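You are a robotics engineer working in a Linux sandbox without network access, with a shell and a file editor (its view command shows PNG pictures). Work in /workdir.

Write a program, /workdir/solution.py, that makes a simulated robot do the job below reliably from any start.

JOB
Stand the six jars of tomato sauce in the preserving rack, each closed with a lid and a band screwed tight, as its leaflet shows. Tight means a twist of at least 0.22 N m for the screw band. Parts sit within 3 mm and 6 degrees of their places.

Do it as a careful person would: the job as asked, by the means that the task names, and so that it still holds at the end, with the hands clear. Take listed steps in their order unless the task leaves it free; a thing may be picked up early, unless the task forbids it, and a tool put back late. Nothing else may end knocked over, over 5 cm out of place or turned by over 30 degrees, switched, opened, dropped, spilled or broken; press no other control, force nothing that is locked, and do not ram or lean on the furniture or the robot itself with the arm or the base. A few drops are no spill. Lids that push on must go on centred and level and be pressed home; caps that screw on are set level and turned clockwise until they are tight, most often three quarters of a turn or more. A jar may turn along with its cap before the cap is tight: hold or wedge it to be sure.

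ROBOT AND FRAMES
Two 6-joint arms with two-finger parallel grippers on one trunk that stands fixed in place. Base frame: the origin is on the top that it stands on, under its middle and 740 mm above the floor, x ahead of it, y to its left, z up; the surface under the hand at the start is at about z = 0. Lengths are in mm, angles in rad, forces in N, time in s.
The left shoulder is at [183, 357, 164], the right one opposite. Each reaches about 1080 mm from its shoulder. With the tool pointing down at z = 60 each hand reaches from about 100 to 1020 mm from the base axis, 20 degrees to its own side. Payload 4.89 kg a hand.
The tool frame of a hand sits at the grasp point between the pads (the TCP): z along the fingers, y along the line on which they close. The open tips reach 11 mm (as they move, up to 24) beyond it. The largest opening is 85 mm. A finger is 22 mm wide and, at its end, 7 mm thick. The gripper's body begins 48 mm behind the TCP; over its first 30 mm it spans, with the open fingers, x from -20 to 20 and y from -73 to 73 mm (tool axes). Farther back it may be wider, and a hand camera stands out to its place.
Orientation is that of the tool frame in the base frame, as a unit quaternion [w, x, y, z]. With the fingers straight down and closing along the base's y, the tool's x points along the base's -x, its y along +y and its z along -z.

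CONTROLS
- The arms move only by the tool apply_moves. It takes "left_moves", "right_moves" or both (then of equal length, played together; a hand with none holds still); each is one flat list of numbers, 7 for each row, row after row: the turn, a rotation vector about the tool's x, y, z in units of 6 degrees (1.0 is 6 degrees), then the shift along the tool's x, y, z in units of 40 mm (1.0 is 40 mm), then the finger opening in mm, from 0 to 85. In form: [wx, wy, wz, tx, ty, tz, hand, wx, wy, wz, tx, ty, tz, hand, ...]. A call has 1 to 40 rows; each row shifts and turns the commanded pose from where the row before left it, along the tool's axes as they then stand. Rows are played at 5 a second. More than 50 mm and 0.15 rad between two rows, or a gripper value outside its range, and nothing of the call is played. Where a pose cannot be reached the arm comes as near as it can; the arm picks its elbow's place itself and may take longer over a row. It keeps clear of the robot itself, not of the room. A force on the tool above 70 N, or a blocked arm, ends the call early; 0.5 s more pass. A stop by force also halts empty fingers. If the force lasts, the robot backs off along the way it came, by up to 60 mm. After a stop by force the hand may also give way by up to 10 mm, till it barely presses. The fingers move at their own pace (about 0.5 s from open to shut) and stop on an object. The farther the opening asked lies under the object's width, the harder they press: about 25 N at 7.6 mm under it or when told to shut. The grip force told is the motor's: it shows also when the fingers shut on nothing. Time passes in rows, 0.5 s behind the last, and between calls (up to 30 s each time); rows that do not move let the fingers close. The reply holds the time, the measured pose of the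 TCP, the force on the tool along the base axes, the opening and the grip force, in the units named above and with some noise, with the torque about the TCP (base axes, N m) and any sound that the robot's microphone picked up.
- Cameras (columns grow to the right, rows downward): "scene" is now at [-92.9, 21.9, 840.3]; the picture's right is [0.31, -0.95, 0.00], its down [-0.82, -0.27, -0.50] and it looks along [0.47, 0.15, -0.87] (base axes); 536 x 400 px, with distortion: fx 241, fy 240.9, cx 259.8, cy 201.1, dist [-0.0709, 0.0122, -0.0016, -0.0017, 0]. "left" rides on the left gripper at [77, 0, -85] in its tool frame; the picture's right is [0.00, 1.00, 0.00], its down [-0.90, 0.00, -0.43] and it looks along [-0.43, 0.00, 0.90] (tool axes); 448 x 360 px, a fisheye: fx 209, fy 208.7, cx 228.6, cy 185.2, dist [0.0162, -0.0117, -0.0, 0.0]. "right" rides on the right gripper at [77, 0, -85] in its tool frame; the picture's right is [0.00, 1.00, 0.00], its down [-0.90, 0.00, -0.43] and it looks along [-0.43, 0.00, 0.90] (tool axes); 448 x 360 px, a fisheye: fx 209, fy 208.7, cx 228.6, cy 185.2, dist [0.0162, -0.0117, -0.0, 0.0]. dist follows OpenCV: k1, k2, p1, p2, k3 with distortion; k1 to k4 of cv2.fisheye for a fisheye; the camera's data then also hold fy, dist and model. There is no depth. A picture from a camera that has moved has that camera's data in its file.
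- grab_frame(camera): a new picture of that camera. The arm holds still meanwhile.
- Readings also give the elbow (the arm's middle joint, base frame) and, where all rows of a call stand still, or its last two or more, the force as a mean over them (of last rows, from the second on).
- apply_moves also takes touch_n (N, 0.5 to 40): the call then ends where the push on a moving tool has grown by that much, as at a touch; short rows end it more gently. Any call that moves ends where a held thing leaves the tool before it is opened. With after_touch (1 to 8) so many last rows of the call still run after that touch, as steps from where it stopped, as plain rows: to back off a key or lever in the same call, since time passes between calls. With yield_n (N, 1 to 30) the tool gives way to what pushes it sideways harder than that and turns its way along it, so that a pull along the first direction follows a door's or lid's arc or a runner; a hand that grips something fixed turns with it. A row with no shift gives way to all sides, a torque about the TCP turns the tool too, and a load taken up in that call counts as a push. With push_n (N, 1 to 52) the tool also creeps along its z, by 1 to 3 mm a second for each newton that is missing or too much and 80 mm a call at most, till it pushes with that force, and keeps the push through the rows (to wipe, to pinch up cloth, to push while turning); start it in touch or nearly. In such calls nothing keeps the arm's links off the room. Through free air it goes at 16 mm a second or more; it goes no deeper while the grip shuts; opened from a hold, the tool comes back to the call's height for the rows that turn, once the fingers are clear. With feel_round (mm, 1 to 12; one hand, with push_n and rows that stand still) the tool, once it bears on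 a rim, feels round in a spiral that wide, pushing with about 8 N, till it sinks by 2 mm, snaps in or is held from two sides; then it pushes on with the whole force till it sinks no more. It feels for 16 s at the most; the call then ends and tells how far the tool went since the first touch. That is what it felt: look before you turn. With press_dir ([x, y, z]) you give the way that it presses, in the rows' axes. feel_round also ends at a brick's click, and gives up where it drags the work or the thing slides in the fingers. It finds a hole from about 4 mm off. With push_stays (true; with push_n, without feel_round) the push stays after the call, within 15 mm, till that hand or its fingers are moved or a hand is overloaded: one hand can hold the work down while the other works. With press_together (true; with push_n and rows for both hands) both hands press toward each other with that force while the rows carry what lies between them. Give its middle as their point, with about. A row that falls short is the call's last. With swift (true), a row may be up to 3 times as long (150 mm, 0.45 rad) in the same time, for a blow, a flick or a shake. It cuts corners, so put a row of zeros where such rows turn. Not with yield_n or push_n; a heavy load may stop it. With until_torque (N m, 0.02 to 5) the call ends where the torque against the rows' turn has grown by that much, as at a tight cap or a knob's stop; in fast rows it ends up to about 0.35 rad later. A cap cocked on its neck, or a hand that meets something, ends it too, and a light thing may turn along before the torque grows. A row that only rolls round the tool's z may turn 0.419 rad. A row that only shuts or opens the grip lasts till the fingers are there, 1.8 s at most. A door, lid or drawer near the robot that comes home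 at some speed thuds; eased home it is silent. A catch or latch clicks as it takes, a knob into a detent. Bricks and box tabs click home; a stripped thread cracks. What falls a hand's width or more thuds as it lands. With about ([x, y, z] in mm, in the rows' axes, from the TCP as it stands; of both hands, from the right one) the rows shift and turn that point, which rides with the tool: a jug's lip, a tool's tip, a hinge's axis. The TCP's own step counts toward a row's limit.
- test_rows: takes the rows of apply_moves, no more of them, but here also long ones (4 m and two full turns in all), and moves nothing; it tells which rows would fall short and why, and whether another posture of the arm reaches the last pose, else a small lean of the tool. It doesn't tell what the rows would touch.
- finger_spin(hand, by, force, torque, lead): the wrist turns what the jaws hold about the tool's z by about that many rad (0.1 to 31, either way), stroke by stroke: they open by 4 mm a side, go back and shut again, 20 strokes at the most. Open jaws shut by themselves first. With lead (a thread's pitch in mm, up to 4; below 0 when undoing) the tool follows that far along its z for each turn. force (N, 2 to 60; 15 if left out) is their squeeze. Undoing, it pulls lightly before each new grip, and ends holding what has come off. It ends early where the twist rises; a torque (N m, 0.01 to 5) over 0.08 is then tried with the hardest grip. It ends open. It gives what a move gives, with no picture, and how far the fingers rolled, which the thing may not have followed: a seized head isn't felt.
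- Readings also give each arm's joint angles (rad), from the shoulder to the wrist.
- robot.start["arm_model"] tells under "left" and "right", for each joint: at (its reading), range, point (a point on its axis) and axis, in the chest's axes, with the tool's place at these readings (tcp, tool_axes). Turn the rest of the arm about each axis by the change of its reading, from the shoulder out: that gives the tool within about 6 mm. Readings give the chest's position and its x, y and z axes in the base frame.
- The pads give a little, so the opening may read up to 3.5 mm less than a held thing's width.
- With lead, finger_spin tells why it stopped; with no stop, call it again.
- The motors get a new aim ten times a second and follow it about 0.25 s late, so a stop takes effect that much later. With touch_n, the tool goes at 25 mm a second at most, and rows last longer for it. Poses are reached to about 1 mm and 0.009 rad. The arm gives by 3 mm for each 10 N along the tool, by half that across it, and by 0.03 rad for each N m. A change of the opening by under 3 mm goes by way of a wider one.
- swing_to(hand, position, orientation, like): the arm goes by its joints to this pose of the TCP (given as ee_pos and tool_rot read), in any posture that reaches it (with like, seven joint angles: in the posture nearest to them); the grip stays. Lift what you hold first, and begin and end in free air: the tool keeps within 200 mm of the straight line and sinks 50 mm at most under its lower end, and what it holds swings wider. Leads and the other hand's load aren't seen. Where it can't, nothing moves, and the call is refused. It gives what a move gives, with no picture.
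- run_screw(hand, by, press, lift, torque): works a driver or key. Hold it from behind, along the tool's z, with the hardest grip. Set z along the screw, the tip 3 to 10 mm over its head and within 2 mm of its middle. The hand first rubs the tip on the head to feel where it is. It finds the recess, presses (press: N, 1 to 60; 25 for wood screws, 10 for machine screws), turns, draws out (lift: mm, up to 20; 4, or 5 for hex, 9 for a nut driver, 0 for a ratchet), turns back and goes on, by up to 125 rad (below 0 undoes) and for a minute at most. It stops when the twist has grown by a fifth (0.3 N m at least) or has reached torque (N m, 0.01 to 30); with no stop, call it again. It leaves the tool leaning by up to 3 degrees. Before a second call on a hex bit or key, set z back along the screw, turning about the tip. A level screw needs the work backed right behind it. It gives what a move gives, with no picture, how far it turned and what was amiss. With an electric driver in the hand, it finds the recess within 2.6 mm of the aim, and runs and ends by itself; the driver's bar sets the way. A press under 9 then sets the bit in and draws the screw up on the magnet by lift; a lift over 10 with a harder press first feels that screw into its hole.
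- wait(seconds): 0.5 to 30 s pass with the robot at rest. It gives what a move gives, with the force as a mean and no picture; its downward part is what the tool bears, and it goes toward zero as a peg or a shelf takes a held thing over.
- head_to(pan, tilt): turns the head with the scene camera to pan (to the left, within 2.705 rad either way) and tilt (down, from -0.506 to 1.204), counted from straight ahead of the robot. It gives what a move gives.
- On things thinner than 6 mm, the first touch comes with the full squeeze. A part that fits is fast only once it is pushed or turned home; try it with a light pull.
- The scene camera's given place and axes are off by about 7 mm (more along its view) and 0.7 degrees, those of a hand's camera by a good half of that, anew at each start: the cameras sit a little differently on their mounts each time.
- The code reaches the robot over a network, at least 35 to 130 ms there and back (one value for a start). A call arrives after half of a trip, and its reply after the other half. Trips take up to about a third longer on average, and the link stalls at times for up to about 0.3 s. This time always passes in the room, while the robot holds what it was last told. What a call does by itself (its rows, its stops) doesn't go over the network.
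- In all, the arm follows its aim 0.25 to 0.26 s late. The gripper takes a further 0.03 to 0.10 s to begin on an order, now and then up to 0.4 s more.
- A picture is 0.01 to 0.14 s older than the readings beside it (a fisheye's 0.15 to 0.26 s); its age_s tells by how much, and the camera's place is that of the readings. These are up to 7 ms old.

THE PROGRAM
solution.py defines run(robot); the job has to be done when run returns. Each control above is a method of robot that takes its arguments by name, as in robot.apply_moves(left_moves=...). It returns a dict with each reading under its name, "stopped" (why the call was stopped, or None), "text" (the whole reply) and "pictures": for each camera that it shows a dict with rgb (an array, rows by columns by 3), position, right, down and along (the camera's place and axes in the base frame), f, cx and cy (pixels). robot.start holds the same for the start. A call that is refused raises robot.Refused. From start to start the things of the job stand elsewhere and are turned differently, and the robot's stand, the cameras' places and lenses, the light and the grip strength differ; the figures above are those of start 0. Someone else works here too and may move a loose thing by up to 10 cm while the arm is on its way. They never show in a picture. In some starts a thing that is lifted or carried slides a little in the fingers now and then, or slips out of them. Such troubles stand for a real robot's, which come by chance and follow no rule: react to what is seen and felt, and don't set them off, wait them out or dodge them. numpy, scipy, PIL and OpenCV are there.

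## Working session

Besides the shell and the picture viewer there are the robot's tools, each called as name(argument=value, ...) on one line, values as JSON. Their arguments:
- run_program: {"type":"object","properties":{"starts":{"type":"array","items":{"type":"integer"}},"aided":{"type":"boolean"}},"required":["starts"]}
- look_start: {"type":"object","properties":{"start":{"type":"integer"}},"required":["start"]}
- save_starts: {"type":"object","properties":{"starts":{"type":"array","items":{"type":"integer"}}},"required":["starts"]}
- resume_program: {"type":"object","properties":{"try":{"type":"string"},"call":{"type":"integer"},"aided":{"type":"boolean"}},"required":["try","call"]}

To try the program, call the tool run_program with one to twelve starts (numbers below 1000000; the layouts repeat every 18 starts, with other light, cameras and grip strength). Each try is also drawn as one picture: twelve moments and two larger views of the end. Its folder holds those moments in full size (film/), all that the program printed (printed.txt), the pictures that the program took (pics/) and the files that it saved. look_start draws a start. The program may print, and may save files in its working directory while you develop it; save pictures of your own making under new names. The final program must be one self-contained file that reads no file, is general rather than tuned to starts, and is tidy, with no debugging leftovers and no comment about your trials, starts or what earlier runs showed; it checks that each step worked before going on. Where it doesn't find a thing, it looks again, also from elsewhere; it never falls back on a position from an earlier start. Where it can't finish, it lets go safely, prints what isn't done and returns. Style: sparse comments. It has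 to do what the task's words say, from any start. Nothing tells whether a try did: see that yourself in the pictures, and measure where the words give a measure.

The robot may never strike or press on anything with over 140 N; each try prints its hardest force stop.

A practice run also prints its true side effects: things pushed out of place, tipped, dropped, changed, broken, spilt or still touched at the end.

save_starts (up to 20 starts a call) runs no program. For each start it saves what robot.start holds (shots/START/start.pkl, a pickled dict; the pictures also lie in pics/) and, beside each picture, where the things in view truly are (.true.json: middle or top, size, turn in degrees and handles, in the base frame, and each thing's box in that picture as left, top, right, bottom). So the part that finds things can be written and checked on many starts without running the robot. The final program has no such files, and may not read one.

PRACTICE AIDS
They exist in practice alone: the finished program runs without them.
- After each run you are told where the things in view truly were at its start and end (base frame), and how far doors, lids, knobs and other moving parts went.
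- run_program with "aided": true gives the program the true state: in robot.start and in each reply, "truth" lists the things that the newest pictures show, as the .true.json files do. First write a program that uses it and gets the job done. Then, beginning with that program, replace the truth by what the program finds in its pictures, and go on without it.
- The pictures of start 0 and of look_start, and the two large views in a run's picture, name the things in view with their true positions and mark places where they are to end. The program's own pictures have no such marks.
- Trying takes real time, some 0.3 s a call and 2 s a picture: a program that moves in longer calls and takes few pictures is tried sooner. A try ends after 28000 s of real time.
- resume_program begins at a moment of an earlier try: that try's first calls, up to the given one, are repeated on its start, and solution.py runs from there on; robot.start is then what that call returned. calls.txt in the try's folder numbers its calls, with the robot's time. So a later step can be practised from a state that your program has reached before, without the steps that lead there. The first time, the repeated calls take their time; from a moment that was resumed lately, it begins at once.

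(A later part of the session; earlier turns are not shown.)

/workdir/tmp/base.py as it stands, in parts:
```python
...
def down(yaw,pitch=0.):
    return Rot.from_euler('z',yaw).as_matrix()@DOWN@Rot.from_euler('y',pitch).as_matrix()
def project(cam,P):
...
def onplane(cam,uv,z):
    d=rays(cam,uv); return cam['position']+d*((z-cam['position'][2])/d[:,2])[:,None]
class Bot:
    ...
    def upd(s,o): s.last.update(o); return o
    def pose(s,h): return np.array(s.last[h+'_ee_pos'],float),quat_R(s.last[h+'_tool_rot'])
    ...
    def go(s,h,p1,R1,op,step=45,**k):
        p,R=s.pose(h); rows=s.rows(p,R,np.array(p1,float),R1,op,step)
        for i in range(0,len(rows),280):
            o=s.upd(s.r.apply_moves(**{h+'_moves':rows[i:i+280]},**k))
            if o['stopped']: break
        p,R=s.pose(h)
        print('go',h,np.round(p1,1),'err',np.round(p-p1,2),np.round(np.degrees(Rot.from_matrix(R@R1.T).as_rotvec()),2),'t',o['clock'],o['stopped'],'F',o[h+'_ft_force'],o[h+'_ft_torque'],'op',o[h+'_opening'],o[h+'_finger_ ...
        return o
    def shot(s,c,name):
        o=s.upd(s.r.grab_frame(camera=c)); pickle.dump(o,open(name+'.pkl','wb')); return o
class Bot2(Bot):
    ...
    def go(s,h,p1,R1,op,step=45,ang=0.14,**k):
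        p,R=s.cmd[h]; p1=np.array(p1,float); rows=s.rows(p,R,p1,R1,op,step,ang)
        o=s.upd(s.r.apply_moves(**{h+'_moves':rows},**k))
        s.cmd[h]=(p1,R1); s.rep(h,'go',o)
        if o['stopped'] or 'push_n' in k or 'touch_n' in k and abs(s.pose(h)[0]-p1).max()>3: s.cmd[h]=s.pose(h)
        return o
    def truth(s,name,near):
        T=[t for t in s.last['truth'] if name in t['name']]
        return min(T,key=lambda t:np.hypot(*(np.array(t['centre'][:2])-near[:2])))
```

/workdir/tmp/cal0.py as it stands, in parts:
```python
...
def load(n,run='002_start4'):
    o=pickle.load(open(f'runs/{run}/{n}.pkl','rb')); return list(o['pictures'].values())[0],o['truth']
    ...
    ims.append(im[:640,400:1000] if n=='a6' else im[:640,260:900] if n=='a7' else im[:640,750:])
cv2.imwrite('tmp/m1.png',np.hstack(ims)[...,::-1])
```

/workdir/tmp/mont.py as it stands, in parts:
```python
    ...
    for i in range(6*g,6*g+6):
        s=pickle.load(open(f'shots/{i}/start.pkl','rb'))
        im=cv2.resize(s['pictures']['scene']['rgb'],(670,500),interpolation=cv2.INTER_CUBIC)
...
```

```bash
cd /workdir; cut -c1-260 runs/004_start4/printed.txt | grep -v " 190\.\| 189\." 
```

```text
go left [344.6 255.9  63.3] err [-1.4 -0.1  1.3] [0.  0.2 0. ] t 3.1 None F [-0.2, 0.0, 0.0] [-0.01, 0.04, -0.01] op 72.2 0.0 {}
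go left [344.5 255.8  63.7] err [-1.5 -0.2  1.7] [0.  0.1 0. ] t 4.1 None F [-0.7, 0.1, 1.7] [-0.02, -0.03, 0.01] op 51.2 33.7 {'left_mean force': [-0.32, -0.17, 1.1], 'right_mean force': [0.07, -0.1, -0.29]}
{'name': 'preserving rack', 'centre': [272.0, 79.0, 52.0], 'size': [202.0, 202.0, 103.0], 'yaw': -95.0, 'tilt': 0, 'foot_top_z': [0.0, 103.0]}
go left [208.8  49.3 121.3] err [-1.6 -1.   1.3] [-0.2  0.1 -0. ] t 8.0 None F [0.2, 0.4, -1.2] [-0.05, 0.0, 0.01] op 51.2 33.6 {}
{'name': 'preserving rack', 'centre': [272.0, 79.0, 52.0], 'size': [202.0, 202.0, 103.0], 'yaw': -95.0, 'tilt': 0, 'foot_top_z': [0.0, 103.0]}
go left [210.5  48.8  93.1] err [ 0.1 -1.5  1.1] [-0.1  0.1 -0. ] t 8.8 None F [0.0, 0.3, -1.3] [0.01, -0.02, -0.02] op 51.2 33.4 {}
go left [209.6  49.4  67.5] err [-0.8 -0.9 12.5] [-0.1  0.1 -0. ] t 10.8 stopped in row 1 (left hand): the force on the tool changed by as much as was asked; the commanded pose now lies on the row's line, as far along as the tool got F [0.5, -0.5, -1.0] [-0.01
go left [209.6  49.4  67.7] err [0.  0.  0.2] [-0.1  0.1 -0. ] t 12.0 None F [0.3, -0.3, -0.3] [-0.01, 0.01, 0.01] op 60.5 0.2 {}
{'name': 'sauce jar', 'centre': [211.0, 50.0, 39.0], 'size': [52.0, 52.0, 70.0], 'yaw': -34.0, 'tilt': 0, 'foot_top_z': [4.0, 74.0]}
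go left [216.7 250.3 188.8] err [ 0.7  0.3 -1.2] [-0.2 -0.1  0. ] t 14.8 None F [0.1, -0.4, -0.4] [0.03, 0.02, 0.01] op 72.8 0.0 {}
go left [216.6 250.9  61. ] err [ 0.6  0.9 -1. ] [0.3 0.2 0.1] t 15.9 None F [-0.3, -0.7, -0.2] [-0.04, 0.02, -0.03] op 72.8 0.2 {}
go left [216.7 250.8  61.5] err [ 0.7  0.8 -0.5] [0.3 0.2 0.1] t 16.9 None F [-2.2, -0.1, 1.8] [0.07, 0.07, 0.04] op 52.1 34.3 {'left_mean force': [-1.11, -0.24, 1.92], 'right_mean force': [0.03, -0.03, 0.02]}
{'name': 'preserving rack', 'centre': [272.0, 79.0, 52.0], 'size': [202.0, 202.0, 103.0], 'yaw': -95.0, 'tilt': 0, 'foot_top_z': [0.0, 103.0]}
go left [217.  118.2 120.3] err [0.7 0.2 0.3] [ 0.1 -0.3  0.2] t 20.6 None F [-0.2, -0.9, -1.9] [-0.01, 0.06, 0.01] op 52.1 33.7 {}
{'name': 'preserving rack', 'centre': [272.0, 79.0, 52.0], 'size': [202.0, 202.0, 103.0], 'yaw': -95.0, 'tilt': 0, 'foot_top_z': [0.0, 103.0]}
go left [217.4 118.1  91.8] err [ 1.1  0.1 -0.2] [ 0.1 -0.3  0.2] t 21.4 None F [-0.4, -0.5, -1.1] [0.01, 0.0, 0.01] op 52.1 34.0 {}
go left [217.2 118.1  65.2] err [ 0.9  0.1 10.2] [ 0.3 -0.3  0.2] t 23.3 stopped in row 1 (left hand): the force on the tool changed by as much as was asked; the commanded pose now lies on the row's line, as far along as the tool got F [0.8, 0.2, 0.8] [0.04, -
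go left [217.3 118.1  65.2] err [0.1 0.  0. ] [0.1 0.1 0.2] t 24.6 None F [0.8, 0.2, 0.6] [0.0, -0.01, 0.0] op 59.9 0.1 {}
{'name': 'sauce jar', 'centre': [216.0, 119.0, 39.0], 'size': [52.0, 52.0, 70.0], 'yaw': -102.0, 'tilt': 0, 'foot_top_z': [4.0, 74.0]}
go left [419.3 -91.4  29. ] err [-0.7 -0.4 -1. ] [ 0.   0.2 -0.2] t 29.3 None F [0.0, 0.6, 0.2] [-0.04, -0.01, 0.02] op 63.3 0.0 {}
go left [419.3 -91.5  29.3] err [-0.7 -0.5 -0.7] [ 0.   0.2 -0.2] t 30.2 None F [0.3, 0.1, 0.3] [-0.01, 0.01, 0.02] op 42.7 33.6 {'left_mean force': [-0.25, -0.35, 0.61], 'right_mean force': [0.28, 0.13, -0.11]}
{'name': 'preserving rack', 'centre': [272.0, 79.0, 52.0], 'size': [202.0, 202.0, 103.0], 'yaw': -95.0, 'tilt': 0, 'foot_top_z': [0.0, 103.0]}
go left [210.7  50.8 188.9] err [-0.3  0.8 -1.1] [ 0.1  0.2 -0.2] t 33.5 None F [-0.5, -0.4, -0.8] [0.01, 0.02, -0.03] op 42.7 33.9 {}
go left [211.7  50.9 123.8] err [ 0.7  0.9 -1.2] [-0.   0.2 -0.2] t 34.4 None F [0.0, 0.9, -0.2] [-0.04, -0.02, 0.02] op 42.7 34.0 {}
go left [210.7  50.6 109.6] err [-0.3  0.6 -0.4] [-0.   0.2 -0.2] t 35.2 None F [0.1, 0.3, -0.4] [-0.01, -0.01, -0.02] op 42.7 33.8 {}
go left [210.9  50.5  97.6] err [-0.1  0.5 12.6] [ 0.1  0.2 -0.2] t 36.6 stopped in row 1 (left hand): the force on the tool changed by as much as was asked; the commanded pose now lies on the row's line, as far along as the tool got F [-0.6, 0.2, 0.9] [0.05, 
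{'name': 'jar lid', 'centre': [211.0, 51.0, 76.0], 'size': [43.0, 43.0, 15.0], 'yaw': 179.0, 'tilt': 0, 'foot_top_z': [68.0, 83.0]}
go left [211.1  50.6  97.6] err [0.2 0.1 0. ] [-0.2  0.2  0.2] t 37.4 None F [-0.3, 1.6, 6.1] [0.15, 0.05, 0.01] op 42.7 33.8 {}
{'name': 'jar lid', 'centre': [212.0, 51.0, 76.0], 'size': [43.0, 43.0, 15.0], 'yaw': 180.0, 'tilt': 1, 'foot_top_z': [68.0, 84.0]}
go left [211.1  50.2  97.4] err [ 0.  -0.4 -0.2] [ 0.2 -0.1 -0.2] t 38.1 None F [-0.9, 1.4, 16.0] [0.35, 0.15, 0.0] op 42.7 33.8 {}
{'name': 'jar lid', 'centre': [212.0, 51.0, 76.0], 'size': [43.0, 43.0, 15.0], 'yaw': 179.0, 'tilt': 0, 'foot_top_z': [68.0, 83.0]}
go left [211.1  50.2  93. ] err [ 0.   0.  -6.4] [-0.2 -0.   0.3] t 38.9 None F [0.0, 0.4, 0.2] [-0.02, -0.02, 0.0] op 56.3 0.0 {}
go left [211.4  50.9 184.2] err [ 0.4  0.9 -5.8] [-0.2 -0.   0.3] t 40.2 None F [-0.8, -0.5, -0.6] [0.0, 0.03, 0.0] op 56.3 0.2 {}
{'name': 'jar lid', 'centre': [212.0, 51.0, 76.0], 'size': [43.0, 43.0, 15.0], 'yaw': 179.0, 'tilt': 0, 'foot_top_z': [68.0, 83.0]} {'name': 'sauce jar', 'centre': [212.0, 50.0, 39.0], 'size': [52.0, 52.0, 70.0], 'yaw': -34.0, 'tilt': 0, 'foot_top_z': [4.0, 74
go left [308.9 -73.7 184.8] err [ 0.9  0.3 -5.2] [-0.2 -0.1  0.1] t 41.6 None F [0.1, 0.2, 0.0] [-0.01, 0.03, 0.0] op 63.8 0.0 {}
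go left [308.9 -73.2  24.8] err [ 0.9  0.8 -5.2] [-0.1 -0.1  0. ] t 43.0 None F [0.4, -0.8, -0.5] [0.01, 0.0, -0.01] op 63.8 0.0 {}
go left [308.8 -73.6  25.5] err [ 0.8  0.4 -4.5] [-0.2 -0.2  0. ] t 44.3 None F [0.4, -0.1, 2.5] [-0.01, -0.02, 0.01] op 42.7 33.5 {'left_mean force': [-0.3, -0.05, 0.64], 'right_mean force': [0.06, 0.07, -0.05]}
go left [308.5 -72.6 184.9] err [ 0.5  1.4 -5.1] [-0.2 -0.2  0. ] t 45.7 None F [0.4, 0.1, -0.3] [0.01, -0.01, -0.03] op 42.7 33.6 {}
{'name': 'preserving rack', 'centre': [272.0, 79.0, 52.0], 'size': [202.0, 202.0, 103.0], 'yaw': -95.0, 'tilt': 0, 'foot_top_z': [0.0, 103.0]}
go left [214.8 118.9 182.7] err [-1.2 -0.1 -7.3] [-0.2  0.1  0.1] t 47.3 None F [-0.3, -0.3, -0.3] [0.03, 0.06, 0.0] op 42.7 33.8 {}
go left [213.8 119.5 118.6] err [-2.2  0.5 -6.4] [-0.2 -0.3  0.1] t 48.2 None F [-0.1, -0.5, -1.1] [-0.03, -0.05, 0.03] op 42.7 33.4 {}
go left [214.4 118.8 103. ] err [-1.6 -0.2 -7. ] [-0.2 -0.3  0.1] t 49.0 None F [0.2, 0.2, 0.3] [-0.01, 0.01, 0.01] op 42.7 33.9 {}
go left [215.  119.1  96. ] err [-1.   0.1 11. ] [-0.2 -0.3  0.1] t 50.3 stopped in row 1 (left hand): the force on the tool changed by as much as was asked; the commanded pose now lies on the row's line, as far along as the tool got F [-0.3, 0.6, 0.6] [0.02, 
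{'name': 'jar lid', 'centre': [214.0, 119.0, 78.0], 'size': [43.0, 43.0, 15.0], 'yaw': 73.0, 'tilt': 1, 'foot_top_z': [70.0, 86.0]}
go left [215.3 119.   95.9] err [ 0.3 -0.1 -0.1] [-0.1  0.   0.2] t 51.0 None F [-1.3, 1.5, 4.7] [0.11, -0.06, 0.01] op 42.7 33.5 {}
{'name': 'jar lid', 'centre': [215.0, 119.0, 78.0], 'size': [43.0, 43.0, 15.0], 'yaw': 73.0, 'tilt': 1, 'foot_top_z': [70.0, 86.0]}
go left [215.3 118.6  95.7] err [ 0.  -0.4 -0.2] [ 0.1 -0.3 -0.2] t 51.8 None F [0.2, 2.2, 13.4] [0.16, -0.08, 0.05] op 42.7 33.5 {}
{'name': 'jar lid', 'centre': [215.0, 119.0, 78.0], 'size': [43.0, 43.0, 15.0], 'yaw': 73.0, 'tilt': 1, 'foot_top_z': [70.0, 86.0]}
go left [215.1 118.6  92.1] err [-0.2  0.  -5.6] [ 0.1  0.2 -0.2] t 53.1 None F [-0.1, -0.3, 0.5] [0.01, 0.02, 0.02] op 56.4 0.1 {}
go left [216.  120.2 185. ] err [ 0.   1.2 -5. ] [-0.1  0.  -0.2] t 54.2 None F [0.0, -0.3, 0.7] [0.0, 0.0, 0.0] op 56.4 0.0 {}
{'name': 'jar lid', 'centre': [215.0, 119.0, 76.0], 'size': [43.0, 43.0, 15.0], 'yaw': 73.0, 'tilt': 0, 'foot_top_z': [68.0, 83.0]} {'name': 'sauce jar', 'centre': [215.0, 119.0, 39.0], 'size': [52.0, 52.0, 70.0], 'yaw': -102.0, 'tilt': 0, 'foot_top_z': [4.0, 
go left [341.2 511.3 182.8] err [ 1.2  1.3 -7.2] [-0.2  0.3 -0.2] t 56.8 None F [-0.3, -0.2, 0.7] [0.04, 0.0, -0.02] op 72.3 0.1 {}
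go left [339.6 510.2  25.7] err [-0.4  0.2 -7.3] [-0.1  0.7 -0.2] t 58.2 None F [0.3, 0.5, 0.2] [0.0, 0.03, 0.02] op 72.3 0.1 {}
go left [339.8 510.2  26. ] err [-0.2  0.2 -7. ] [ 0.   0.6 -0.2] t 59.1 None F [0.9, 0.2, -0.3] [-0.02, -0.01, 0.01] op 51.3 33.9 {'left_mean force': [-0.09, -0.16, 0.75], 'right_mean force': [0.05, -0.13, -0.2]}
go left [341.2 510.3 182.6] err [ 1.2  0.3 -7.4] [ 0.   0.5 -0.2] t 60.5 None F [0.1, -1.0, 0.7] [-0.01, 0.01, -0.01] op 51.3 33.5 {}
{'name': 'preserving rack', 'centre': [272.0, 79.0, 52.0], 'size': [202.0, 202.0, 103.0], 'yaw': -95.0, 'tilt': 0, 'foot_top_z': [0.0, 103.0]}
go left [224.5  97.8 184. ] err [12.5 47.8 -6. ] [ -0.4   0.7 -15.3] t 64.6 None F [0.5, 0.7, 0.0] [0.01, 0.0, 0.01] op 51.3 33.6 {'left hand out of reach, approached as far as the arm can': 'row 18 (row 18: joint 6 at its end (1 is at the shoulder); short by 
go left [225.6  97.7 128.5] err [13.6 47.7 -6.5] [ -0.4   0.7 -15.4] t 65.6 None F [-0.4, -0.2, 0.0] [0.0, 0.0, -0.01] op 51.3 34.0 {}
go left [224.8  97.7 113.9] err [12.8 47.7 -6.1] [ -0.3   0.6 -15.4] t 66.4 None F [0.9, 0.0, 0.0] [0.0, 0.03, 0.04] op 51.3 33.4 {}
go left [225.8  97.5 108.4] err [13.8 47.5 23.4] [ -0.4   0.7 -15.4] t 67.5 stopped in row 1 (left hand): the force on the tool changed by as much as was asked; the commanded pose now lies on the row's line, as far along as the tool got F [0.4, 0.4, 0.3] [-0.0
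{'name': 'screw band', 'centre': [225.0, 98.0, 93.0], 'size': [52.0, 52.0, 21.0], 'yaw': 97.0, 'tilt': 6, 'foot_top_z': [79.0, 107.0]} {'name': 'sauce jar', 'centre': [212.0, 50.0, 39.0], 'size': [52.0, 52.0, 70.0], 'yaw': -34.0, 'tilt': 0, 'foot_top_z': [4.0,
turn left [225.8  96.9 105.9] err [ 0.  -0.6 -2.5] [ -0.2  -0.4 -20.3] t 68.7 None F [-1.2, 0.5, 5.7] [0.09, -0.02, 0.0] op 50.8 34.1 {'left_mean force': [-0.75, 0.09, 4.07], 'right_mean force': [-0.06, 0.27, -0.25]}
     [([225.0, 98.0, 91.0], 77.0, 10), ([212.0, 50.0, 39.0], -34.0, 0), ([272.0, 79.0, 52.0], -95.0, 0)]
turn left [224.2  96.7 105.9] err [-1.6 -0.8 -2.5] [ -0.3  -0.1 -40. ] t 69.9 None F [-2.7, -2.5, 5.7] [0.02, 0.23, 0.1] op 50.8 33.3 {'left_mean force': [-4.02, -2.9, 6.3], 'right_mean force': [0.19, -0.17, 0.02]}
     [([224.0, 98.0, 91.0], 58.0, 12), ([212.0, 50.0, 39.0], -34.0, 0), ([272.0, 79.0, 52.0], -95.0, 0)]
turn left [224.4  96.4 107.6] err [-1.4 -1.1 -0.8] [ -0.6  -0.1 -60.3] t 71.0 None F [-4.5, -3.4, 8.7] [0.14, 0.23, 0.14] op 50.8 33.8 {'left_mean force': [-4.7, -3.63, 9.39], 'right_mean force': [-0.15, 0.05, 0.55]}
     [([225.0, 97.0, 93.0], 38.0, 13), ([213.0, 53.0, 39.0], -35.0, 0), ([274.0, 81.0, 52.0], -96.0, 0)]
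turn left [224.4  97.  110.4] err [-1.4 -0.5  2. ] [ -0.7  -0.3 -80. ] t 72.2 None F [-4.4, -2.1, 9.2] [0.22, 0.19, 0.11] op 50.8 33.8 {'left_mean force': [-4.56, -2.22, 11.22], 'right_mean force': [-0.16, -0.38, 0.32]}
     [([225.0, 98.0, 96.0], 19.0, 16), ([213.0, 53.0, 39.0], -35.0, 0), ([274.0, 81.0, 52.0], -96.0, 0)]
turn left [224.9  96.5 113.4] err [-0.9 -1.   5. ] [  -0.8   -0.8 -100.2] t 73.3 None F [-0.3, -0.5, 6.5] [0.15, 0.02, 0.0] op 50.8 33.9 {'left_mean force': [-2.64, -1.26, 9.35], 'right_mean force': [-0.09, 0.15, 0.2]}
     [([226.0, 97.0, 99.0], -2.0, 16), ([213.0, 53.0, 39.0], -35.0, 0), ([274.0, 81.0, 52.0], -96.0, 0)]
turn left [225.3  96.8 114.4] err [-0.5 -0.7  6. ] [  -1.    -0.6 -120.5] t 74.5 None F [-1.0, -0.5, 6.2] [0.14, -0.01, 0.04] op 50.8 33.6 {'left_mean force': [-1.04, -0.83, 6.94], 'right_mean force': [0.28, 0.31, -0.04]}
     [([226.0, 97.0, 100.0], -22.0, 16), ([213.0, 53.0, 39.0], -35.0, 0), ([274.0, 81.0, 52.0], -96.0, 0)]
turn left [225.1  97.7 111.4] err [-0.7  0.2  3. ] [  -1.7   -0.5 -140.1] t 75.8 None F [-0.3, -0.1, 0.2] [0.02, 0.01, 0.04] op 50.8 33.7 {'left_mean force': [-0.13, 0.1, 0.27], 'right_mean force': [-0.03, -0.05, 0.17]}
     [([226.0, 97.0, 97.0], -41.0, 16), ([213.0, 53.0, 39.0], -35.0, 0), ([274.0, 81.0, 52.0], -96.0, 0)]
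turn left [225.3  97.3 107.7] err [-0.5 -0.2 -0.7] [  -1.5   -0.9 -160.4] t 77.0 None F [-0.6, 2.2, 4.2] [-0.07, 0.06, -0.05] op 50.8 33.7 {'left_mean force': [-0.06, 0.76, 3.16], 'right_mean force': [-0.14, 0.13, 0.07]}
     [([226.0, 97.0, 93.0], -62.0, 16), ([213.0, 53.0, 39.0], -35.0, 0), ([274.0, 81.0, 52.0], -96.0, 0)]
turn left [225.6  97.1 105.5] err [-0.2 -0.4 -2.9] [  1.9   1.3 179.7] t 78.1 None F [0.0, 1.8, 3.6] [-0.06, 0.07, -0.02] op 50.8 34.3 {'left_mean force': [0.27, 0.87, 3.56], 'right_mean force': [0.21, 0.25, -0.16]}
     [([226.0, 96.0, 91.0], -82.0, 17), ([211.0, 53.0, 39.0], -33.0, 0), ([274.0, 81.0, 52.0], -96.0, 0)]
turn left [225.5  98.1 104. ] err [-0.3  0.6 -4.4] [  2.1   1.3 159.9] t 79.3 None F [-0.3, 0.9, 3.2] [-0.05, 0.08, 0.01] op 50.8 33.8 {'left_mean force': [0.44, 0.46, 2.81], 'right_mean force': [0.02, -0.08, -0.14]}
     [([226.0, 97.0, 89.0], -101.0, 17), ([211.0, 54.0, 39.0], -25.0, 0), ([274.0, 81.0, 52.0], -96.0, 0)]
turn left [226.   97.3 104.5] err [ 0.2 -0.2 -3.9] [  1.5   0.7 140. ] t 80.4 None F [0.5, 0.9, 5.1] [-0.13, 0.05, 0.01] op 50.8 33.8 {'left_mean force': [1.83, 0.28, 6.13], 'right_mean force': [-0.02, -0.11, 0.17]}
     [([226.0, 96.0, 90.0], -121.0, 17), ([210.0, 56.0, 41.0], -20.0, 5), ([274.0, 81.0, 52.0], -96.0, 0)]
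turn left [226.4  97.6 104.3] err [ 0.6  0.1 -4.1] [  1.3   0.8 119.9] t 81.6 None F [0.6, 0.5, 6.1] [-0.11, 0.01, 0.01] op 50.8 34.4 {'left_mean force': [2.54, -0.19, 5.71], 'right_mean force': [0.04, -0.08, -0.04]}
     [([226.0, 96.0, 90.0], -141.0, 18), ([208.0, 57.0, 43.0], -16.0, 11), ([274.0, 81.0, 52.0], -96.0, 0)]
turn left [225.7  97.  104.4] err [-0.1 -0.5 -4. ] [ 1.4  0.5 99.8] t 82.7 None F [1.5, 1.3, 4.5] [-0.15, 0.08, 0.04] op 50.8 33.4 {'left_mean force': [1.55, -0.02, 5.87], 'right_mean force': [-0.03, 0.07, 0.06]}
     [([225.0, 96.0, 90.0], -162.0, 21), ([205.0, 58.0, 44.0], -12.0, 18), ([274.0, 81.0, 52.0], -96.0, 0)]
turn left [226.1  97.  103.7] err [ 0.3 -0.5 -4.7] [ 0.9  0.6 79.8] t 83.9 None F [-0.2, 0.2, 4.5] [-0.08, 0.07, 0.01] op 50.8 33.2 {'left_mean force': [0.57, 0.54, 4.8], 'right_mean force': [-0.38, -0.35, -0.35]}
     [([225.0, 96.0, 89.0], 178.0, 22), ([202.0, 59.0, 45.0], -7.0, 25), ([274.0, 81.0, 52.0], -96.0, 0)]
```

```bash
cd /workdir; python3 - <<'E'
import sys; sys.path.insert(0,'tmp')
from base import *
ims=[]
for i in [0,2,5,6,13,16]:
    p=pickle.load(open(f'shots/{i}/start.pkl','rb'))['pictures']['scene']
    s=3
    Y,X=np.meshgrid(np.arange(1200,-750,-s),np.arange(1000,-400,-s))
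    uv=project(p,np.stack([X,Y,0*X],-1)).astype(np.float32)
    im=cv2.remap((255*(p['rgb']/255.)**0.8).astype(np.uint8),uv[...,0],uv[...,1],cv2.INTER_CUBIC)
    for x in range(-400,1001,100):
        cv2.putText(im,str(x),(0,(1000-x)//s+4),0,0.35,(255,255,0),1)
        for y in range(-700,1201,100): cv2.circle(im,((1200-y)//s,(1000-x)//s),1,(0,0,255),-1)
    for y in range(-600,1101,200): cv2.putText(im,str(y),((1200-y)//s-12,10),0,0.35,(255,255,0),1)
    cv2.putText(im,str(i),(30,45),0,1,(255,255,0),2)
    ims.append(im)
cv2.imwrite('tmp/m1.png',np.vstack([np.hstack(ims[:3]),np.hstack(ims[3:])])[...,::-1])
# skirting lines, read off the montages
for i,pts in {0:[(168,360),(95,495)],2:[(205,385),(197,495)],6:[(197,410),(190,495)],5:[(275,285),(5,440)],13:[(170,315),(5,455)],16:[(175,420),(172,495)]}.items():
    p=pickle.load(open(f'shots/{i}/start.pkl','rb'))['pictures']['scene']
    print(i,np.round(onplane(p,np.array(pts)/1.25,-700)))
E
```

```text
0 [[ -92.  845. -700.]
 [-692.  849. -700.]]
2 [[ -78.  577. -700.]
 [-530.  563. -700.]]
6 [[-105.  555. -700.]
 [-424.  541. -700.]]
5 [[  105.   866.  -700.]
 [-1352.   892.  -700.]]
13 [[ -194.   858.  -700.]
 [-1071.  1125.  -700.]]
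16 [[ -48.  547. -700.]
 [-293.  525. -700.]]
```

View /workdir/tmp/m1.png

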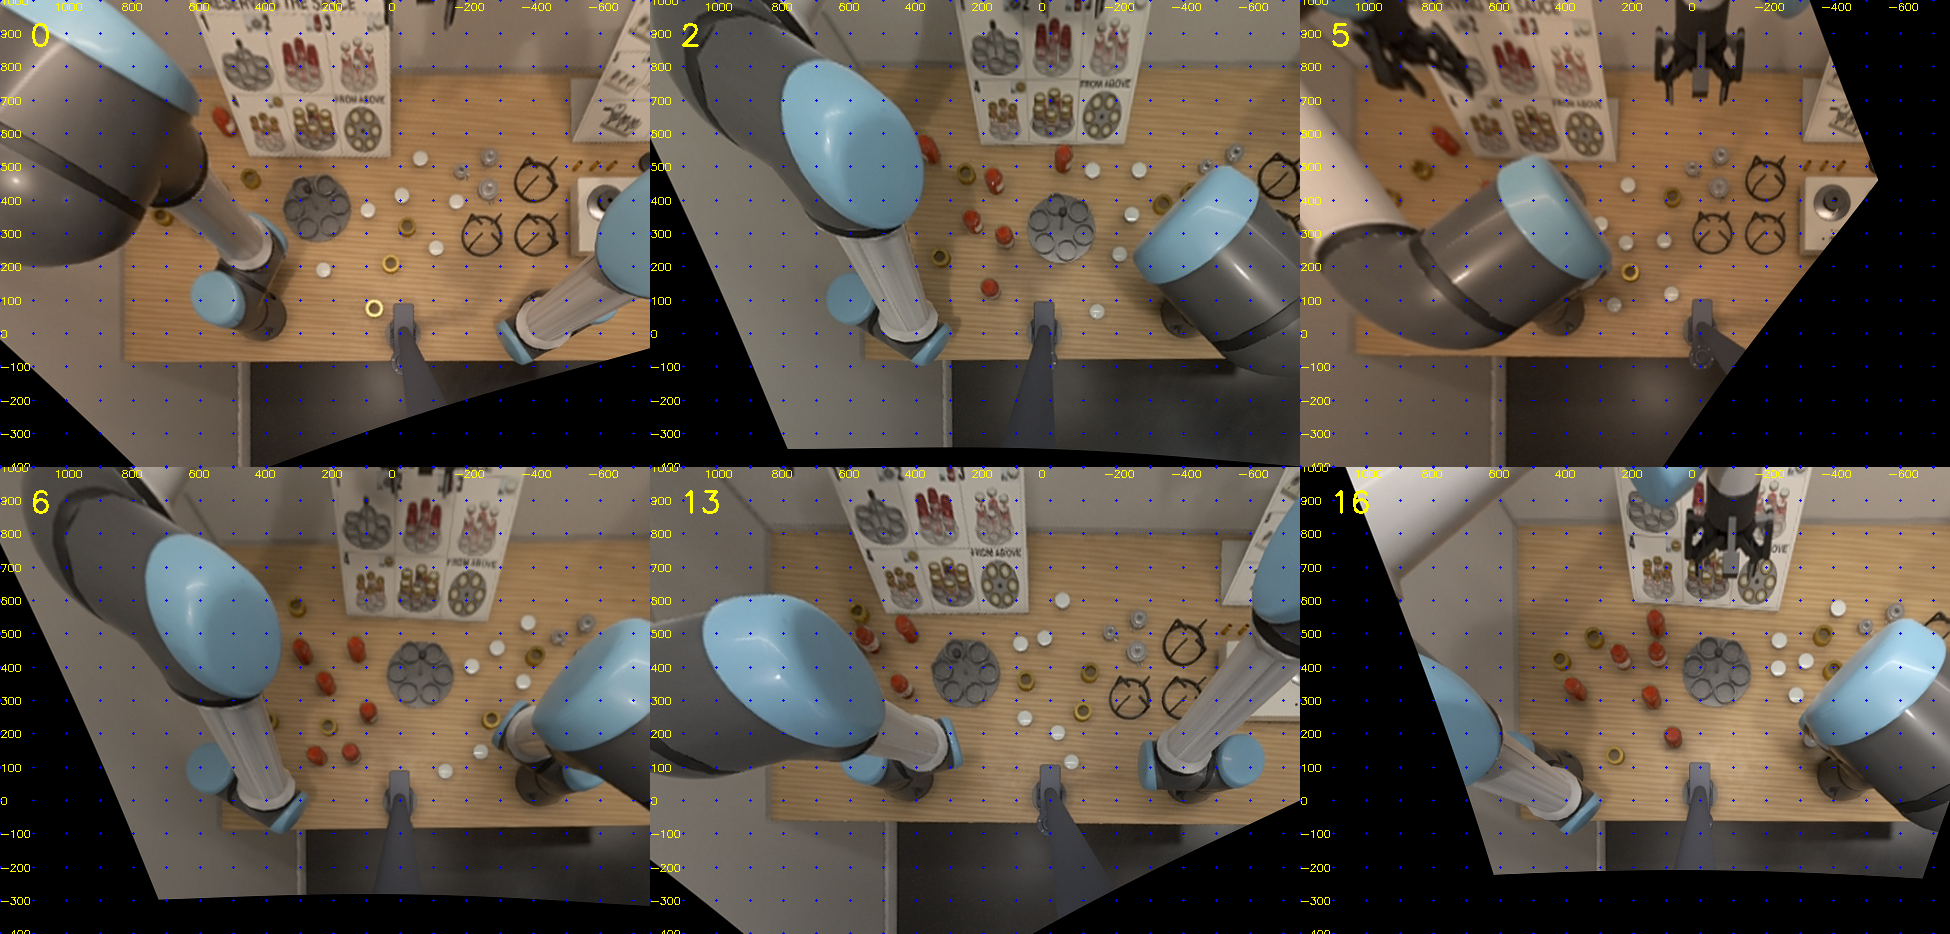

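```bash
cd /workdir; grep -n " 60.5 \| 59.1 " runs/004_start4/calls.txt; cat tmp/base.py > solution.py; cat >> solution.py <<'E'
import builtins
LOG=open('log.txt','w')
def print(*a): builtins.print(*a,file=LOG,flush=True)
def run(robot):
    b=Bot2(robot); h='left'
    c=np.array([211.8,50.2]); R=down(2.1)
    b.go(h,[*c,190],down(1.0),35);b.go(h,[*c,190],R,35); b.go(h,[*c,135],R,35); b.shot(h,'band'); b.go(h,[*c,115],R,35)
    b.go(h,[*c,85],R,35,touch_n=4); print(b.truth('band',c),b.truth('sauce',c),b.last[h+'_joint angles'])
    for i in range(16):
        o=b.upd(robot.apply_moves(left_moves=[0,0,20/6,0,0,0,35]+[0,0,0,0,0,0,35]*2,push_n=8 if i<10 else 25))
        print(i,o['left_ee_pos'],o['left_ft_force'],o['left_ft_torque'],o['stopped'],[(t['centre'],t['yaw'],t['tilt']) for t in(b.truth('band',c),b.truth('sauce',c))],b.truth('rack',c)['yaw'],o.get('sound'))
    print(o['text'])
    b.shot(h,'end')
E
```

```text
55:55 59.1 s apply_moves
56:56 60.5 s apply_moves
```

resume_program(try="004_start4", call=56, aided=true)

```text
start 4: the program ran to its end; ended at 88 s after 23 calls; force stops 0; side effects: cn band2 is still touched; picture: runs/005_start4/film.png
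truly, at the start (base frame, mm): preserving rack middle [272.0, 79.0, 52.0], turned -95.0 degrees; sauce jar middle [216.0, 250.0, 35.0], turned -67.0 degrees; jar lid middle [469.0, -209.0, 8.0], turned -90.0 degrees; sauce jar middle [346.0, 256.0, 35.0], turned -59.0 degrees; jar lid middle [233.0, -76.0, 8.0], turned -55.0 degrees; sauce jar middle [428.0, 223.0, 35.0], turned 3.0 degrees; jar lid middle [308.0, -74.0, 8.0], turned 108.0 degrees; sauce jar middle [310.0, 386.0, 35.0], turned -173.0 degrees; jar lid middle [127.0, -200.0, 8.0], turned 149.0 degrees; sauce jar middle [504.0, 383.0, 35.0], turned 103.0 degrees; jar lid middle [296.0, -270.0, 8.0], turned 111.0 degrees; sauce jar middle [422.0, 338.0, 35.0], turned -77.0 degrees; jar lid middle [420.0, -91.0, 8.0], turned 154.0 degrees; screw band middle [213.0, 434.0, 11.0], turned 104.0 degrees; screw band middle [106.0, 278.0, 11.0], turned 102.0 degrees; screw band middle [340.0, 510.0, 11.0], turned -39.0 degrees
truly, at the end (base frame, mm): preserving rack middle [273.0, 79.0, 52.0], turned -95.0 degrees; sauce jar middle [216.0, 119.0, 39.0], turned -102.0 degrees; jar lid middle [469.0, -209.0, 8.0], turned -90.0 degrees; sauce jar middle [212.0, 49.0, 39.0], turned -36.0 degrees; jar lid middle [233.0, -76.0, 8.0], turned -55.0 degrees; sauce jar middle [428.0, 223.0, 35.0], turned 3.0 degrees; jar lid middle [215.0, 119.0, 76.0], turned 73.0 degrees; sauce jar middle [310.0, 386.0, 35.0], turned -173.0 degrees; jar lid middle [127.0, -200.0, 8.0], turned 149.0 degrees; sauce jar middle [504.0, 383.0, 35.0], turned 103.0 degrees; jar lid middle [296.0, -270.0, 8.0], turned 111.0 degrees; sauce jar middle [422.0, 338.0, 35.0], turned -77.0 degrees; jar lid middle [213.0, 50.0, 75.0],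 turned 177.0 degrees; screw band middle [213.0, 434.0, 11.0], turned 104.0 degrees; screw band middle [106.0, 278.0, 11.0], turned 102.0 degrees; screw band middle [212.0, 49.0, 76.0], turned 126.0 degrees
```

```bash
cd /workdir; ls runs; cut -c1-400 runs/005*/log.txt | grep -v "^right\|^chest\|^head"
```

```text
002_start4
003_start4
004_start4
005_start4
go left [212.   50.5 191.8] err [0.2 0.3 1.8] [ 0.1 -0.1  0.3] t 63.4 None F [-0.1, 0.0, -0.2] [-0.01, 0.05, -0.01] op 51.0 33.7 {}
go left [212.4  49.3 191.4] err [ 0.6 -0.9  1.4] [ 0.1 -0.1 -0.1] t 65.5 None F [-0.5, -0.4, 0.2] [0.0, -0.01, 0.04] op 51.0 34.2 {}
go left [212.7  49.5 135.9] err [ 0.9 -0.7  0.9] [-0.3 -0.1  0.3] t 66.5 None F [-1.4, 0.5, -0.9] [-0.02, 0.01, 0.0] op 51.0 34.1 {}
go left [212.5  49.5 115.8] err [ 0.7 -0.7  0.8] [-0.3  0.   0.3] t 67.3 None F [0.0, 0.4, 0.8] [0.01, 0.01, 0.01] op 51.0 34.0 {}
go left [212.   49.2  95.1] err [ 0.2 -1.  10.1] [-0.3 -0.1  0.3] t 69.1 stopped in row 1 (left hand): the force on the tool changed by as much as was asked; the commanded pose now lies on the row's line, as far along as the tool got F [0.1, -1.1, 0.6] [0.02, -0.02, 0.0] op 51.0 33.5 {'stopped in row 1 (left hand)': "the force on the tool changed by as much as was asked; the commanded pose now lie
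{'name': 'screw band', 'centre': [212.0, 50.0, 80.0], 'size': [52.0, 52.0, 21.0], 'yaw': 82.0, 'tilt': 0, 'foot_top_z': [69.0, 90.0]} {'name': 'sauce jar', 'centre': [212.0, 50.0, 39.0], 'size': [52.0, 52.0, 70.0], 'yaw': -34.0, 'tilt': 0, 'foot_top_z': [4.0, 74.0]} [0.84, -0.056, 0.0, 2.325, 2.272, 1.569, 2.946]
0 [212.2, 49.5, 94.8] [-2.5, 2.1, 8.9] [0.04, 0.04, 0.01] None [([212.0, 50.0, 79.0], 62.0, 0), ([212.0, 50.0, 39.0], -36.0, 0)] -95.0 None
1 [212.1, 49.2, 94.6] [-4.9, 3.8, 9.0] [0.1, 0.14, 0.0] None [([212.0, 50.0, 79.0], 42.0, 0), ([212.0, 50.0, 39.0], -36.0, 0)] -95.0 None
2 [212.0, 49.1, 94.1] [-4.8, 3.7, 9.9] [0.1, 0.19, 0.0] None [([212.0, 50.0, 79.0], 22.0, 0), ([212.0, 50.0, 39.0], -36.0, 0)] -95.0 None
3 [212.0, 49.5, 93.8] [-4.2, 1.9, 8.3] [0.08, 0.08, 0.02] None [([213.0, 50.0, 79.0], 2.0, 0), ([212.0, 50.0, 39.0], -36.0, 0)] -95.0 None
4 [212.0, 49.3, 93.6] [-4.4, 1.7, 8.7] [0.07, 0.09, 0.02] None [([213.0, 50.0, 79.0], -17.0, 1), ([212.0, 50.0, 39.0], -36.0, 1)] -95.0 None
5 [212.0, 49.4, 93.3] [-3.5, 3.0, 9.0] [0.07, 0.1, 0.01] None [([213.0, 49.0, 78.0], -37.0, 1), ([212.0, 50.0, 39.0], -36.0, 1)] -95.0 None
6 [212.1, 49.5, 93.1] [-3.9, 1.4, 8.5] [-0.02, 0.08, 0.02] None [([213.0, 49.0, 78.0], -57.0, 1), ([212.0, 50.0, 39.0], -36.0, 1)] -95.0 None
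7 [211.8, 49.5, 92.8] [-2.5, 2.6, 8.7] [0.01, 0.06, 0.05] None [([212.0, 49.0, 78.0], -77.0, 1), ([212.0, 49.0, 39.0], -36.0, 1)] -95.0 None
8 [212.3, 49.2, 92.8] [-4.7, 2.6, 9.0] [-0.02, 0.19, 0.02] None [([212.0, 49.0, 78.0], -96.0, 1), ([212.0, 49.0, 39.0], -36.0, 1)] -95.0 None
9 [212.0, 49.0, 92.6] [-2.8, 2.7, 8.6] [-0.04, 0.2, 0.04] None [([212.0, 49.0, 78.0], -116.0, 1), ([212.0, 49.0, 39.0], -37.0, 1)] -95.0 None
10 [212.1, 49.2, 90.7] [-4.8, 3.7, 21.3] [0.1, 0.22, 0.0] None [([212.0, 49.0, 77.0], -135.0, 0), ([212.0, 49.0, 39.0], -36.0, 0)] -95.0 None
11 [212.1, 49.1, 90.3] [-4.9, 5.4, 23.3] [0.15, 0.24, 0.03] None [([212.0, 49.0, 77.0], -155.0, 0), ([212.0, 49.0, 39.0], -36.0, 0)] -95.0 None
12 [211.7, 49.1, 89.7] [-5.1, 5.4, 24.0] [0.2, 0.19, 0.04] None [([212.0, 49.0, 77.0], -174.0, 0), ([212.0, 49.0, 39.0], -36.0, 0)] -95.0 None
13 [211.8, 49.1, 89.3] [-5.1, 5.5, 24.3] [0.17, 0.14, 0.0] None [([212.0, 49.0, 76.0], 166.0, 0), ([212.0, 49.0, 39.0], -36.0, 0)] -95.0 None
14 [212.0, 49.2, 88.4] [-4.7, 4.4, 24.3] [0.23, 0.08, 0.0] None [([212.0, 49.0, 76.0], 146.0, 0), ([212.0, 49.0, 39.0], -36.0, 0)] -95.0 None
15 [212.1, 49.1, 88.0] [-4.4, 4.7, 23.4] [0.13, 0.11, 0.08] None [([212.0, 49.0, 76.0], 126.0, 0), ([212.0, 49.0, 39.0], -36.0, 0)] -95.0 None
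clock: 87.5
left_ee_pos: [212.1, 49.1, 88.0]
left_tool_rot: [0.0, 0.985, -0.17, 0.001]
left_ft_force: [-4.4, 4.7, 23.4]
left_mean force: [-4.6, 5.92, 23.99]
left_ft_torque: [0.13, 0.11, 0.08]
left_opening: 51.0
left_finger_force: 33.7
left_joint angles: [0.841, -0.04, 0.0, 2.332, 2.295, 1.571, -2.644]
left_elbow: [41.9, 427.0, 590.5]
left joints allow a turn about the tool's z of: [0.349, -5.585]
```

```bash
cd /workdir; tail -2 runs/005*/calls.txt; cat tmp/base.py > solution.py; cat >> solution.py <<'E'
import builtins
LOG=open('log.txt','w')
def print(*a): builtins.print(*a,file=LOG,flush=True)
def run(robot):
    b=Bot2(robot); h='left'; c=np.array([212,49.])
    def mv(rows,**k):
        o=b.upd(robot.apply_moves(left_moves=rows,**k))
        print(o['left_ee_pos'],o['left_ft_force'],o['left_ft_torque'],o['left_opening'],o['left_finger_force'],o['left_joint angles'][-1],o['stopped'],[(t['centre'],t['yaw'],t['tilt']) for t in(b.truth('band',c),b.truth('sauce',c))],b.truth('rack',c)['yaw'],[k for k in o if k not in robot.start and 'mean' not in k])
    mv([0,0,0,0,0,-6/40,35]); mv([0,0,0,0,0,0,57]); mv([0,0,0,0,0,-25/40,57])
    mv([0,0,-3.9,0,0,0,57]*13)
    z=b.pose(h)[0][2]
    mv([0,0,0,0,0,(z-96)/40,57]); mv([0,0,0,0,0,0,0])
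    for i in range(18):
        mv([0,0,2,0,0,0,0]+[0,0,0,0,0,0,0]*2,push_n=[8,8,8,8,8,8,8,8,20,20,20,30,30,30,45,45,45,45][i])
E
```

```text
78 87.5 s apply_moves
79 87.6 s grab_frame
```

resume_program(try="005_start4", call=78, aided=true)

```text
start 4: the program ran to its end; ended at 117 s after 24 calls; force stops 0; side effects: cn jar1 is still touched; cn band2 is still touched; picture: runs/006_start4/film.png
truly, at the start (base frame, mm): preserving rack middle [272.0, 79.0, 52.0], turned -95.0 degrees; sauce jar middle [216.0, 250.0, 35.0], turned -67.0 degrees; jar lid middle [469.0, -209.0, 8.0], turned -90.0 degrees; sauce jar middle [346.0, 256.0, 35.0], turned -59.0 degrees; jar lid middle [233.0, -76.0, 8.0], turned -55.0 degrees; sauce jar middle [428.0, 223.0, 35.0], turned 3.0 degrees; jar lid middle [308.0, -74.0, 8.0], turned 108.0 degrees; sauce jar middle [310.0, 386.0, 35.0], turned -173.0 degrees; jar lid middle [127.0, -200.0, 8.0], turned 149.0 degrees; sauce jar middle [504.0, 383.0, 35.0], turned 103.0 degrees; jar lid middle [296.0, -270.0, 8.0], turned 111.0 degrees; sauce jar middle [422.0, 338.0, 35.0], turned -77.0 degrees; jar lid middle [420.0, -91.0, 8.0], turned 154.0 degrees; screw band middle [213.0, 434.0, 11.0], turned 104.0 degrees; screw band middle [106.0, 278.0, 11.0], turned 102.0 degrees; screw band middle [340.0, 510.0, 11.0], turned -39.0 degrees
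truly, at the end (base frame, mm): preserving rack middle [274.0, 79.0, 52.0], turned -95.0 degrees; sauce jar middle [217.0, 118.0, 39.0], turned -102.0 degrees; jar lid middle [469.0, -209.0, 8.0], turned -90.0 degrees; sauce jar middle [214.0, 50.0, 39.0], turned -99.0 degrees; jar lid middle [233.0, -76.0, 8.0], turned -55.0 degrees; sauce jar middle [428.0, 223.0, 35.0], turned 3.0 degrees; jar lid middle [216.0, 118.0, 75.0], turned 73.0 degrees; sauce jar middle [310.0, 386.0, 35.0], turned -173.0 degrees; jar lid middle [127.0, -200.0, 8.0], turned 149.0 degrees; sauce jar middle [504.0, 383.0, 35.0], turned 103.0 degrees; jar lid middle [296.0, -270.0, 8.0], turned 111.0 degrees; sauce jar middle [422.0, 338.0, 35.0], turned -77.0 degrees; screw band middle [213.0, 434.0, 11.0], turned 104.0 degrees; screw band middle [106.0, 278.0, 11.0], turned 102.0 degrees; screw band middle [214.0, 49.0, 74.0], turned -77.0 degrees; screw band middle [209.0, -279.0, 11.0], turned -173.0 degrees
```

```bash
cd /workdir; cut -c1-400 runs/006*/log.txt
```

```text
[212.3, 49.4, 88.1] [-2.0, 2.0, 8.0] [0.02, 0.02, -0.01] 50.8 33.7 -2.644 None [([212.0, 49.0, 76.0], 126.0, 0), ([212.0, 49.0, 39.0], -36.0, 0)] -95.0 []
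[212.3, 49.4, 88.1] [0.6, 0.4, 0.3] [0.03, -0.02, 0.0] 56.7 0.1 -2.644 None [([212.0, 49.0, 76.0], 126.0, 0), ([212.0, 49.0, 39.0], -36.0, 0)] -95.0 []
[212.2, 48.1, 110.7] [-0.3, -0.6, 0.8] [-0.02, -0.02, -0.06] 56.7 0.1 -2.642 None [([212.0, 49.0, 76.0], 126.0, 0), ([212.0, 49.0, 39.0], -36.0, 0)] -95.0 []
[212.5, 49.1, 110.0] [0.7, 0.3, -0.6] [-0.03, 0.0, -0.05] 56.7 0.0 2.67 None [([212.0, 49.0, 76.0], 126.0, 0), ([212.0, 49.0, 39.0], -36.0, 0)] -95.0 []
[212.6, 49.3, 96.0] [0.3, 0.4, -0.2] [0.01, 0.02, 0.02] 56.7 0.2 2.667 None [([212.0, 49.0, 76.0], 126.0, 0), ([212.0, 49.0, 39.0], -36.0, 0)] -95.0 []
[212.4, 49.2, 96.3] [-1.1, -0.2, -0.3] [0.0, 0.03, -0.02] 51.7 33.9 2.667 None [([212.0, 49.0, 76.0], 126.0, 0), ([212.0, 49.0, 39.0], -36.0, 0)] -95.0 []
[212.4, 49.1, 96.2] [-1.6, 1.4, 8.0] [0.02, 0.08, 0.02] 51.7 33.4 2.459 None [([212.0, 49.0, 76.0], 114.0, 0), ([212.0, 49.0, 39.0], -37.0, 0)] -95.0 []
[212.4, 49.1, 96.0] [-1.8, 1.6, 8.3] [0.0, 0.05, 0.02] 51.7 33.7 2.25 None [([212.0, 49.0, 76.0], 102.0, 0), ([212.0, 49.0, 39.0], -37.0, 0)] -95.0 []
[212.4, 49.0, 95.9] [-1.1, 1.5, 8.3] [0.04, 0.06, 0.03] 51.7 33.4 2.04 None [([212.0, 49.0, 76.0], 90.0, 0), ([212.0, 49.0, 39.0], -37.0, 0)] -95.0 []
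[212.4, 49.0, 95.8] [-1.0, 2.0, 8.5] [0.04, 0.05, 0.03] 51.7 34.2 1.834 None [([212.0, 49.0, 75.0], 78.0, 0), ([212.0, 49.0, 39.0], -37.0, 0)] -95.0 []
[212.4, 49.0, 95.6] [-2.0, 1.1, 8.8] [0.04, 0.08, 0.03] 51.7 33.7 1.623 None [([212.0, 49.0, 75.0], 66.0, 0), ([212.0, 49.0, 39.0], -37.0, 0)] -95.0 []
[212.4, 49.0, 95.5] [-2.0, 1.2, 5.9] [0.01, 0.04, 0.0] 51.7 33.7 1.412 None [([212.0, 49.0, 75.0], 54.0, 0), ([212.0, 49.0, 39.0], -37.0, 0)] -95.0 []
[212.2, 49.0, 95.3] [-1.5, 1.7, 8.3] [0.08, 0.0, 0.03] 51.7 33.4 1.203 None [([212.0, 49.0, 75.0], 42.0, 0), ([212.0, 49.0, 39.0], -37.0, 0)] -95.0 []
[212.4, 49.1, 95.2] [-4.0, 0.9, 8.5] [0.03, 0.06, 0.03] 51.7 34.1 0.991 None [([212.0, 49.0, 75.0], 30.0, 0), ([212.0, 49.0, 39.0], -37.0, 0)] -95.0 []
[212.4, 49.0, 93.6] [-1.9, 4.4, 15.7] [0.12, 0.06, 0.07] 51.7 34.1 0.787 None [([212.0, 49.0, 75.0], 18.0, 0), ([212.0, 49.0, 39.0], -37.0, 0)] -95.0 []
[213.0, 48.8, 90.7] [-3.0, 4.2, 16.9] [0.07, 0.04, 0.01] 51.7 33.5 0.574 None [([212.0, 49.0, 75.0], 6.0, 0), ([212.0, 49.0, 39.0], -37.0, 0)] -95.0 []
[213.1, 48.6, 88.8] [-1.2, 2.6, 16.8] [0.1, 0.03, 0.03] 51.7 34.1 0.368 None [([212.0, 49.0, 75.0], -6.0, 0), ([212.0, 49.0, 39.0], -37.0, 0)] -95.0 []
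[213.6, 48.0, 80.7] [0.3, 1.4, 17.5] [0.12, 0.0, 0.01] 51.7 32.5 0.157 None [([212.0, 49.0, 74.0], -16.0, 0), ([212.0, 49.0, 39.0], -38.0, 0)] -95.0 []
[213.7, 47.9, 76.0] [-4.4, 0.0, 25.2] [0.05, 0.06, 0.07] 51.0 31.4 -0.051 None [([212.0, 49.0, 74.0], -23.0, 0), ([212.0, 49.0, 39.0], -45.0, 0)] -95.0 []
[213.8, 47.8, 75.9] [-1.8, 1.4, 29.1] [0.04, 0.05, 0.13] 51.0 31.8 -0.262 None [([213.0, 49.0, 74.0], -34.0, 0), ([213.0, 49.0, 39.0], -57.0, 0)] -95.0 []
[213.0, 47.1, 72.4] [-8.4, 1.1, 36.9] [0.23, -0.25, -0.07] 51.0 34.4 -0.463 None [([213.0, 50.0, 74.0], -43.0, 0), ([213.0, 50.0, 39.0], -65.0, 0)] -95.0 []
[213.6, 46.7, 64.6] [-5.0, 0.0, 32.7] [0.15, 0.19, 0.09] 51.0 33.5 -0.675 None [([213.0, 50.0, 74.0], -53.0, 0), ([213.0, 50.0, 39.0], -75.0, 0)] -95.0 []
[213.2, 47.3, 56.5] [-5.2, 0.9, 32.6] [0.18, 0.31, 0.15] 50.8 32.9 -0.888 None [([214.0, 50.0, 74.0], -65.0, 0), ([214.0, 50.0, 39.0], -88.0, 0)] -95.0 []
[213.2, 46.5, 56.2] [-9.7, 2.3, 44.1] [0.12, 0.21, 0.26] 51.0 34.0 -1.096 None [([214.0, 49.0, 74.0], -77.0, 0), ([214.0, 50.0, 39.0], -99.0, 0)] -95.0 []
```

```bash
cd /workdir; cat tmp/base.py > solution.py; cat >> solution.py <<'E'
import builtins
LOG=open('log.txt','w')
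def print(*a): builtins.print(*a,file=LOG,flush=True)
def run(robot):
    b=Bot2(robot); h='left'; c=np.array([212,49.])
    def mv(rows,**k):
        o=b.upd(robot.apply_moves(left_moves=rows,**k))
        B,J=b.truth('band',c),b.truth('sauce',c)
        print(k,o['left_ee_pos'],o['left_ft_force'],o['left_ft_torque'],o['left_opening'],o['left_joint angles'][-1],(o['stopped'] or '')[24:80],B['centre'][2],B['yaw'],J['yaw'],'rel',(B['yaw']-J['yaw']+180)%360-180,b.truth('rack',c)['yaw'],[k for k in o if k not in robot.start and 'mean' not in k and 'stopped' not in k])
    for i in range(4): mv([0,0,1,0,0,0,0]*3,push_n=5,until_torque=0.25)
    mv([0,0,1,0,0,0,0]*3,push_n=12,until_torque=0.25)
    mv([0,0,0,0,0,-4/40,0]); mv([0,0,0,0,0,0,57]); mv([0,0,0,0,0,-25/40,57])
    mv([0,0,-3.9,0,0,0,36]*8)
    mv([0,0,0,0,0,20/40,36],touch_n=5)
    for f,t in((15,.1),(15,.25),(30,.15),(30,.25),(50,.2),(50,.25),(50,.3),(50,.35),(50,.5)):
        mv([0,0,0,0,0,0,36]*6,push_n=f)
        mv([0,0,.5,0,0,0,36]*6,push_n=f,until_torque=t)
E
```

```text
(no output)
```

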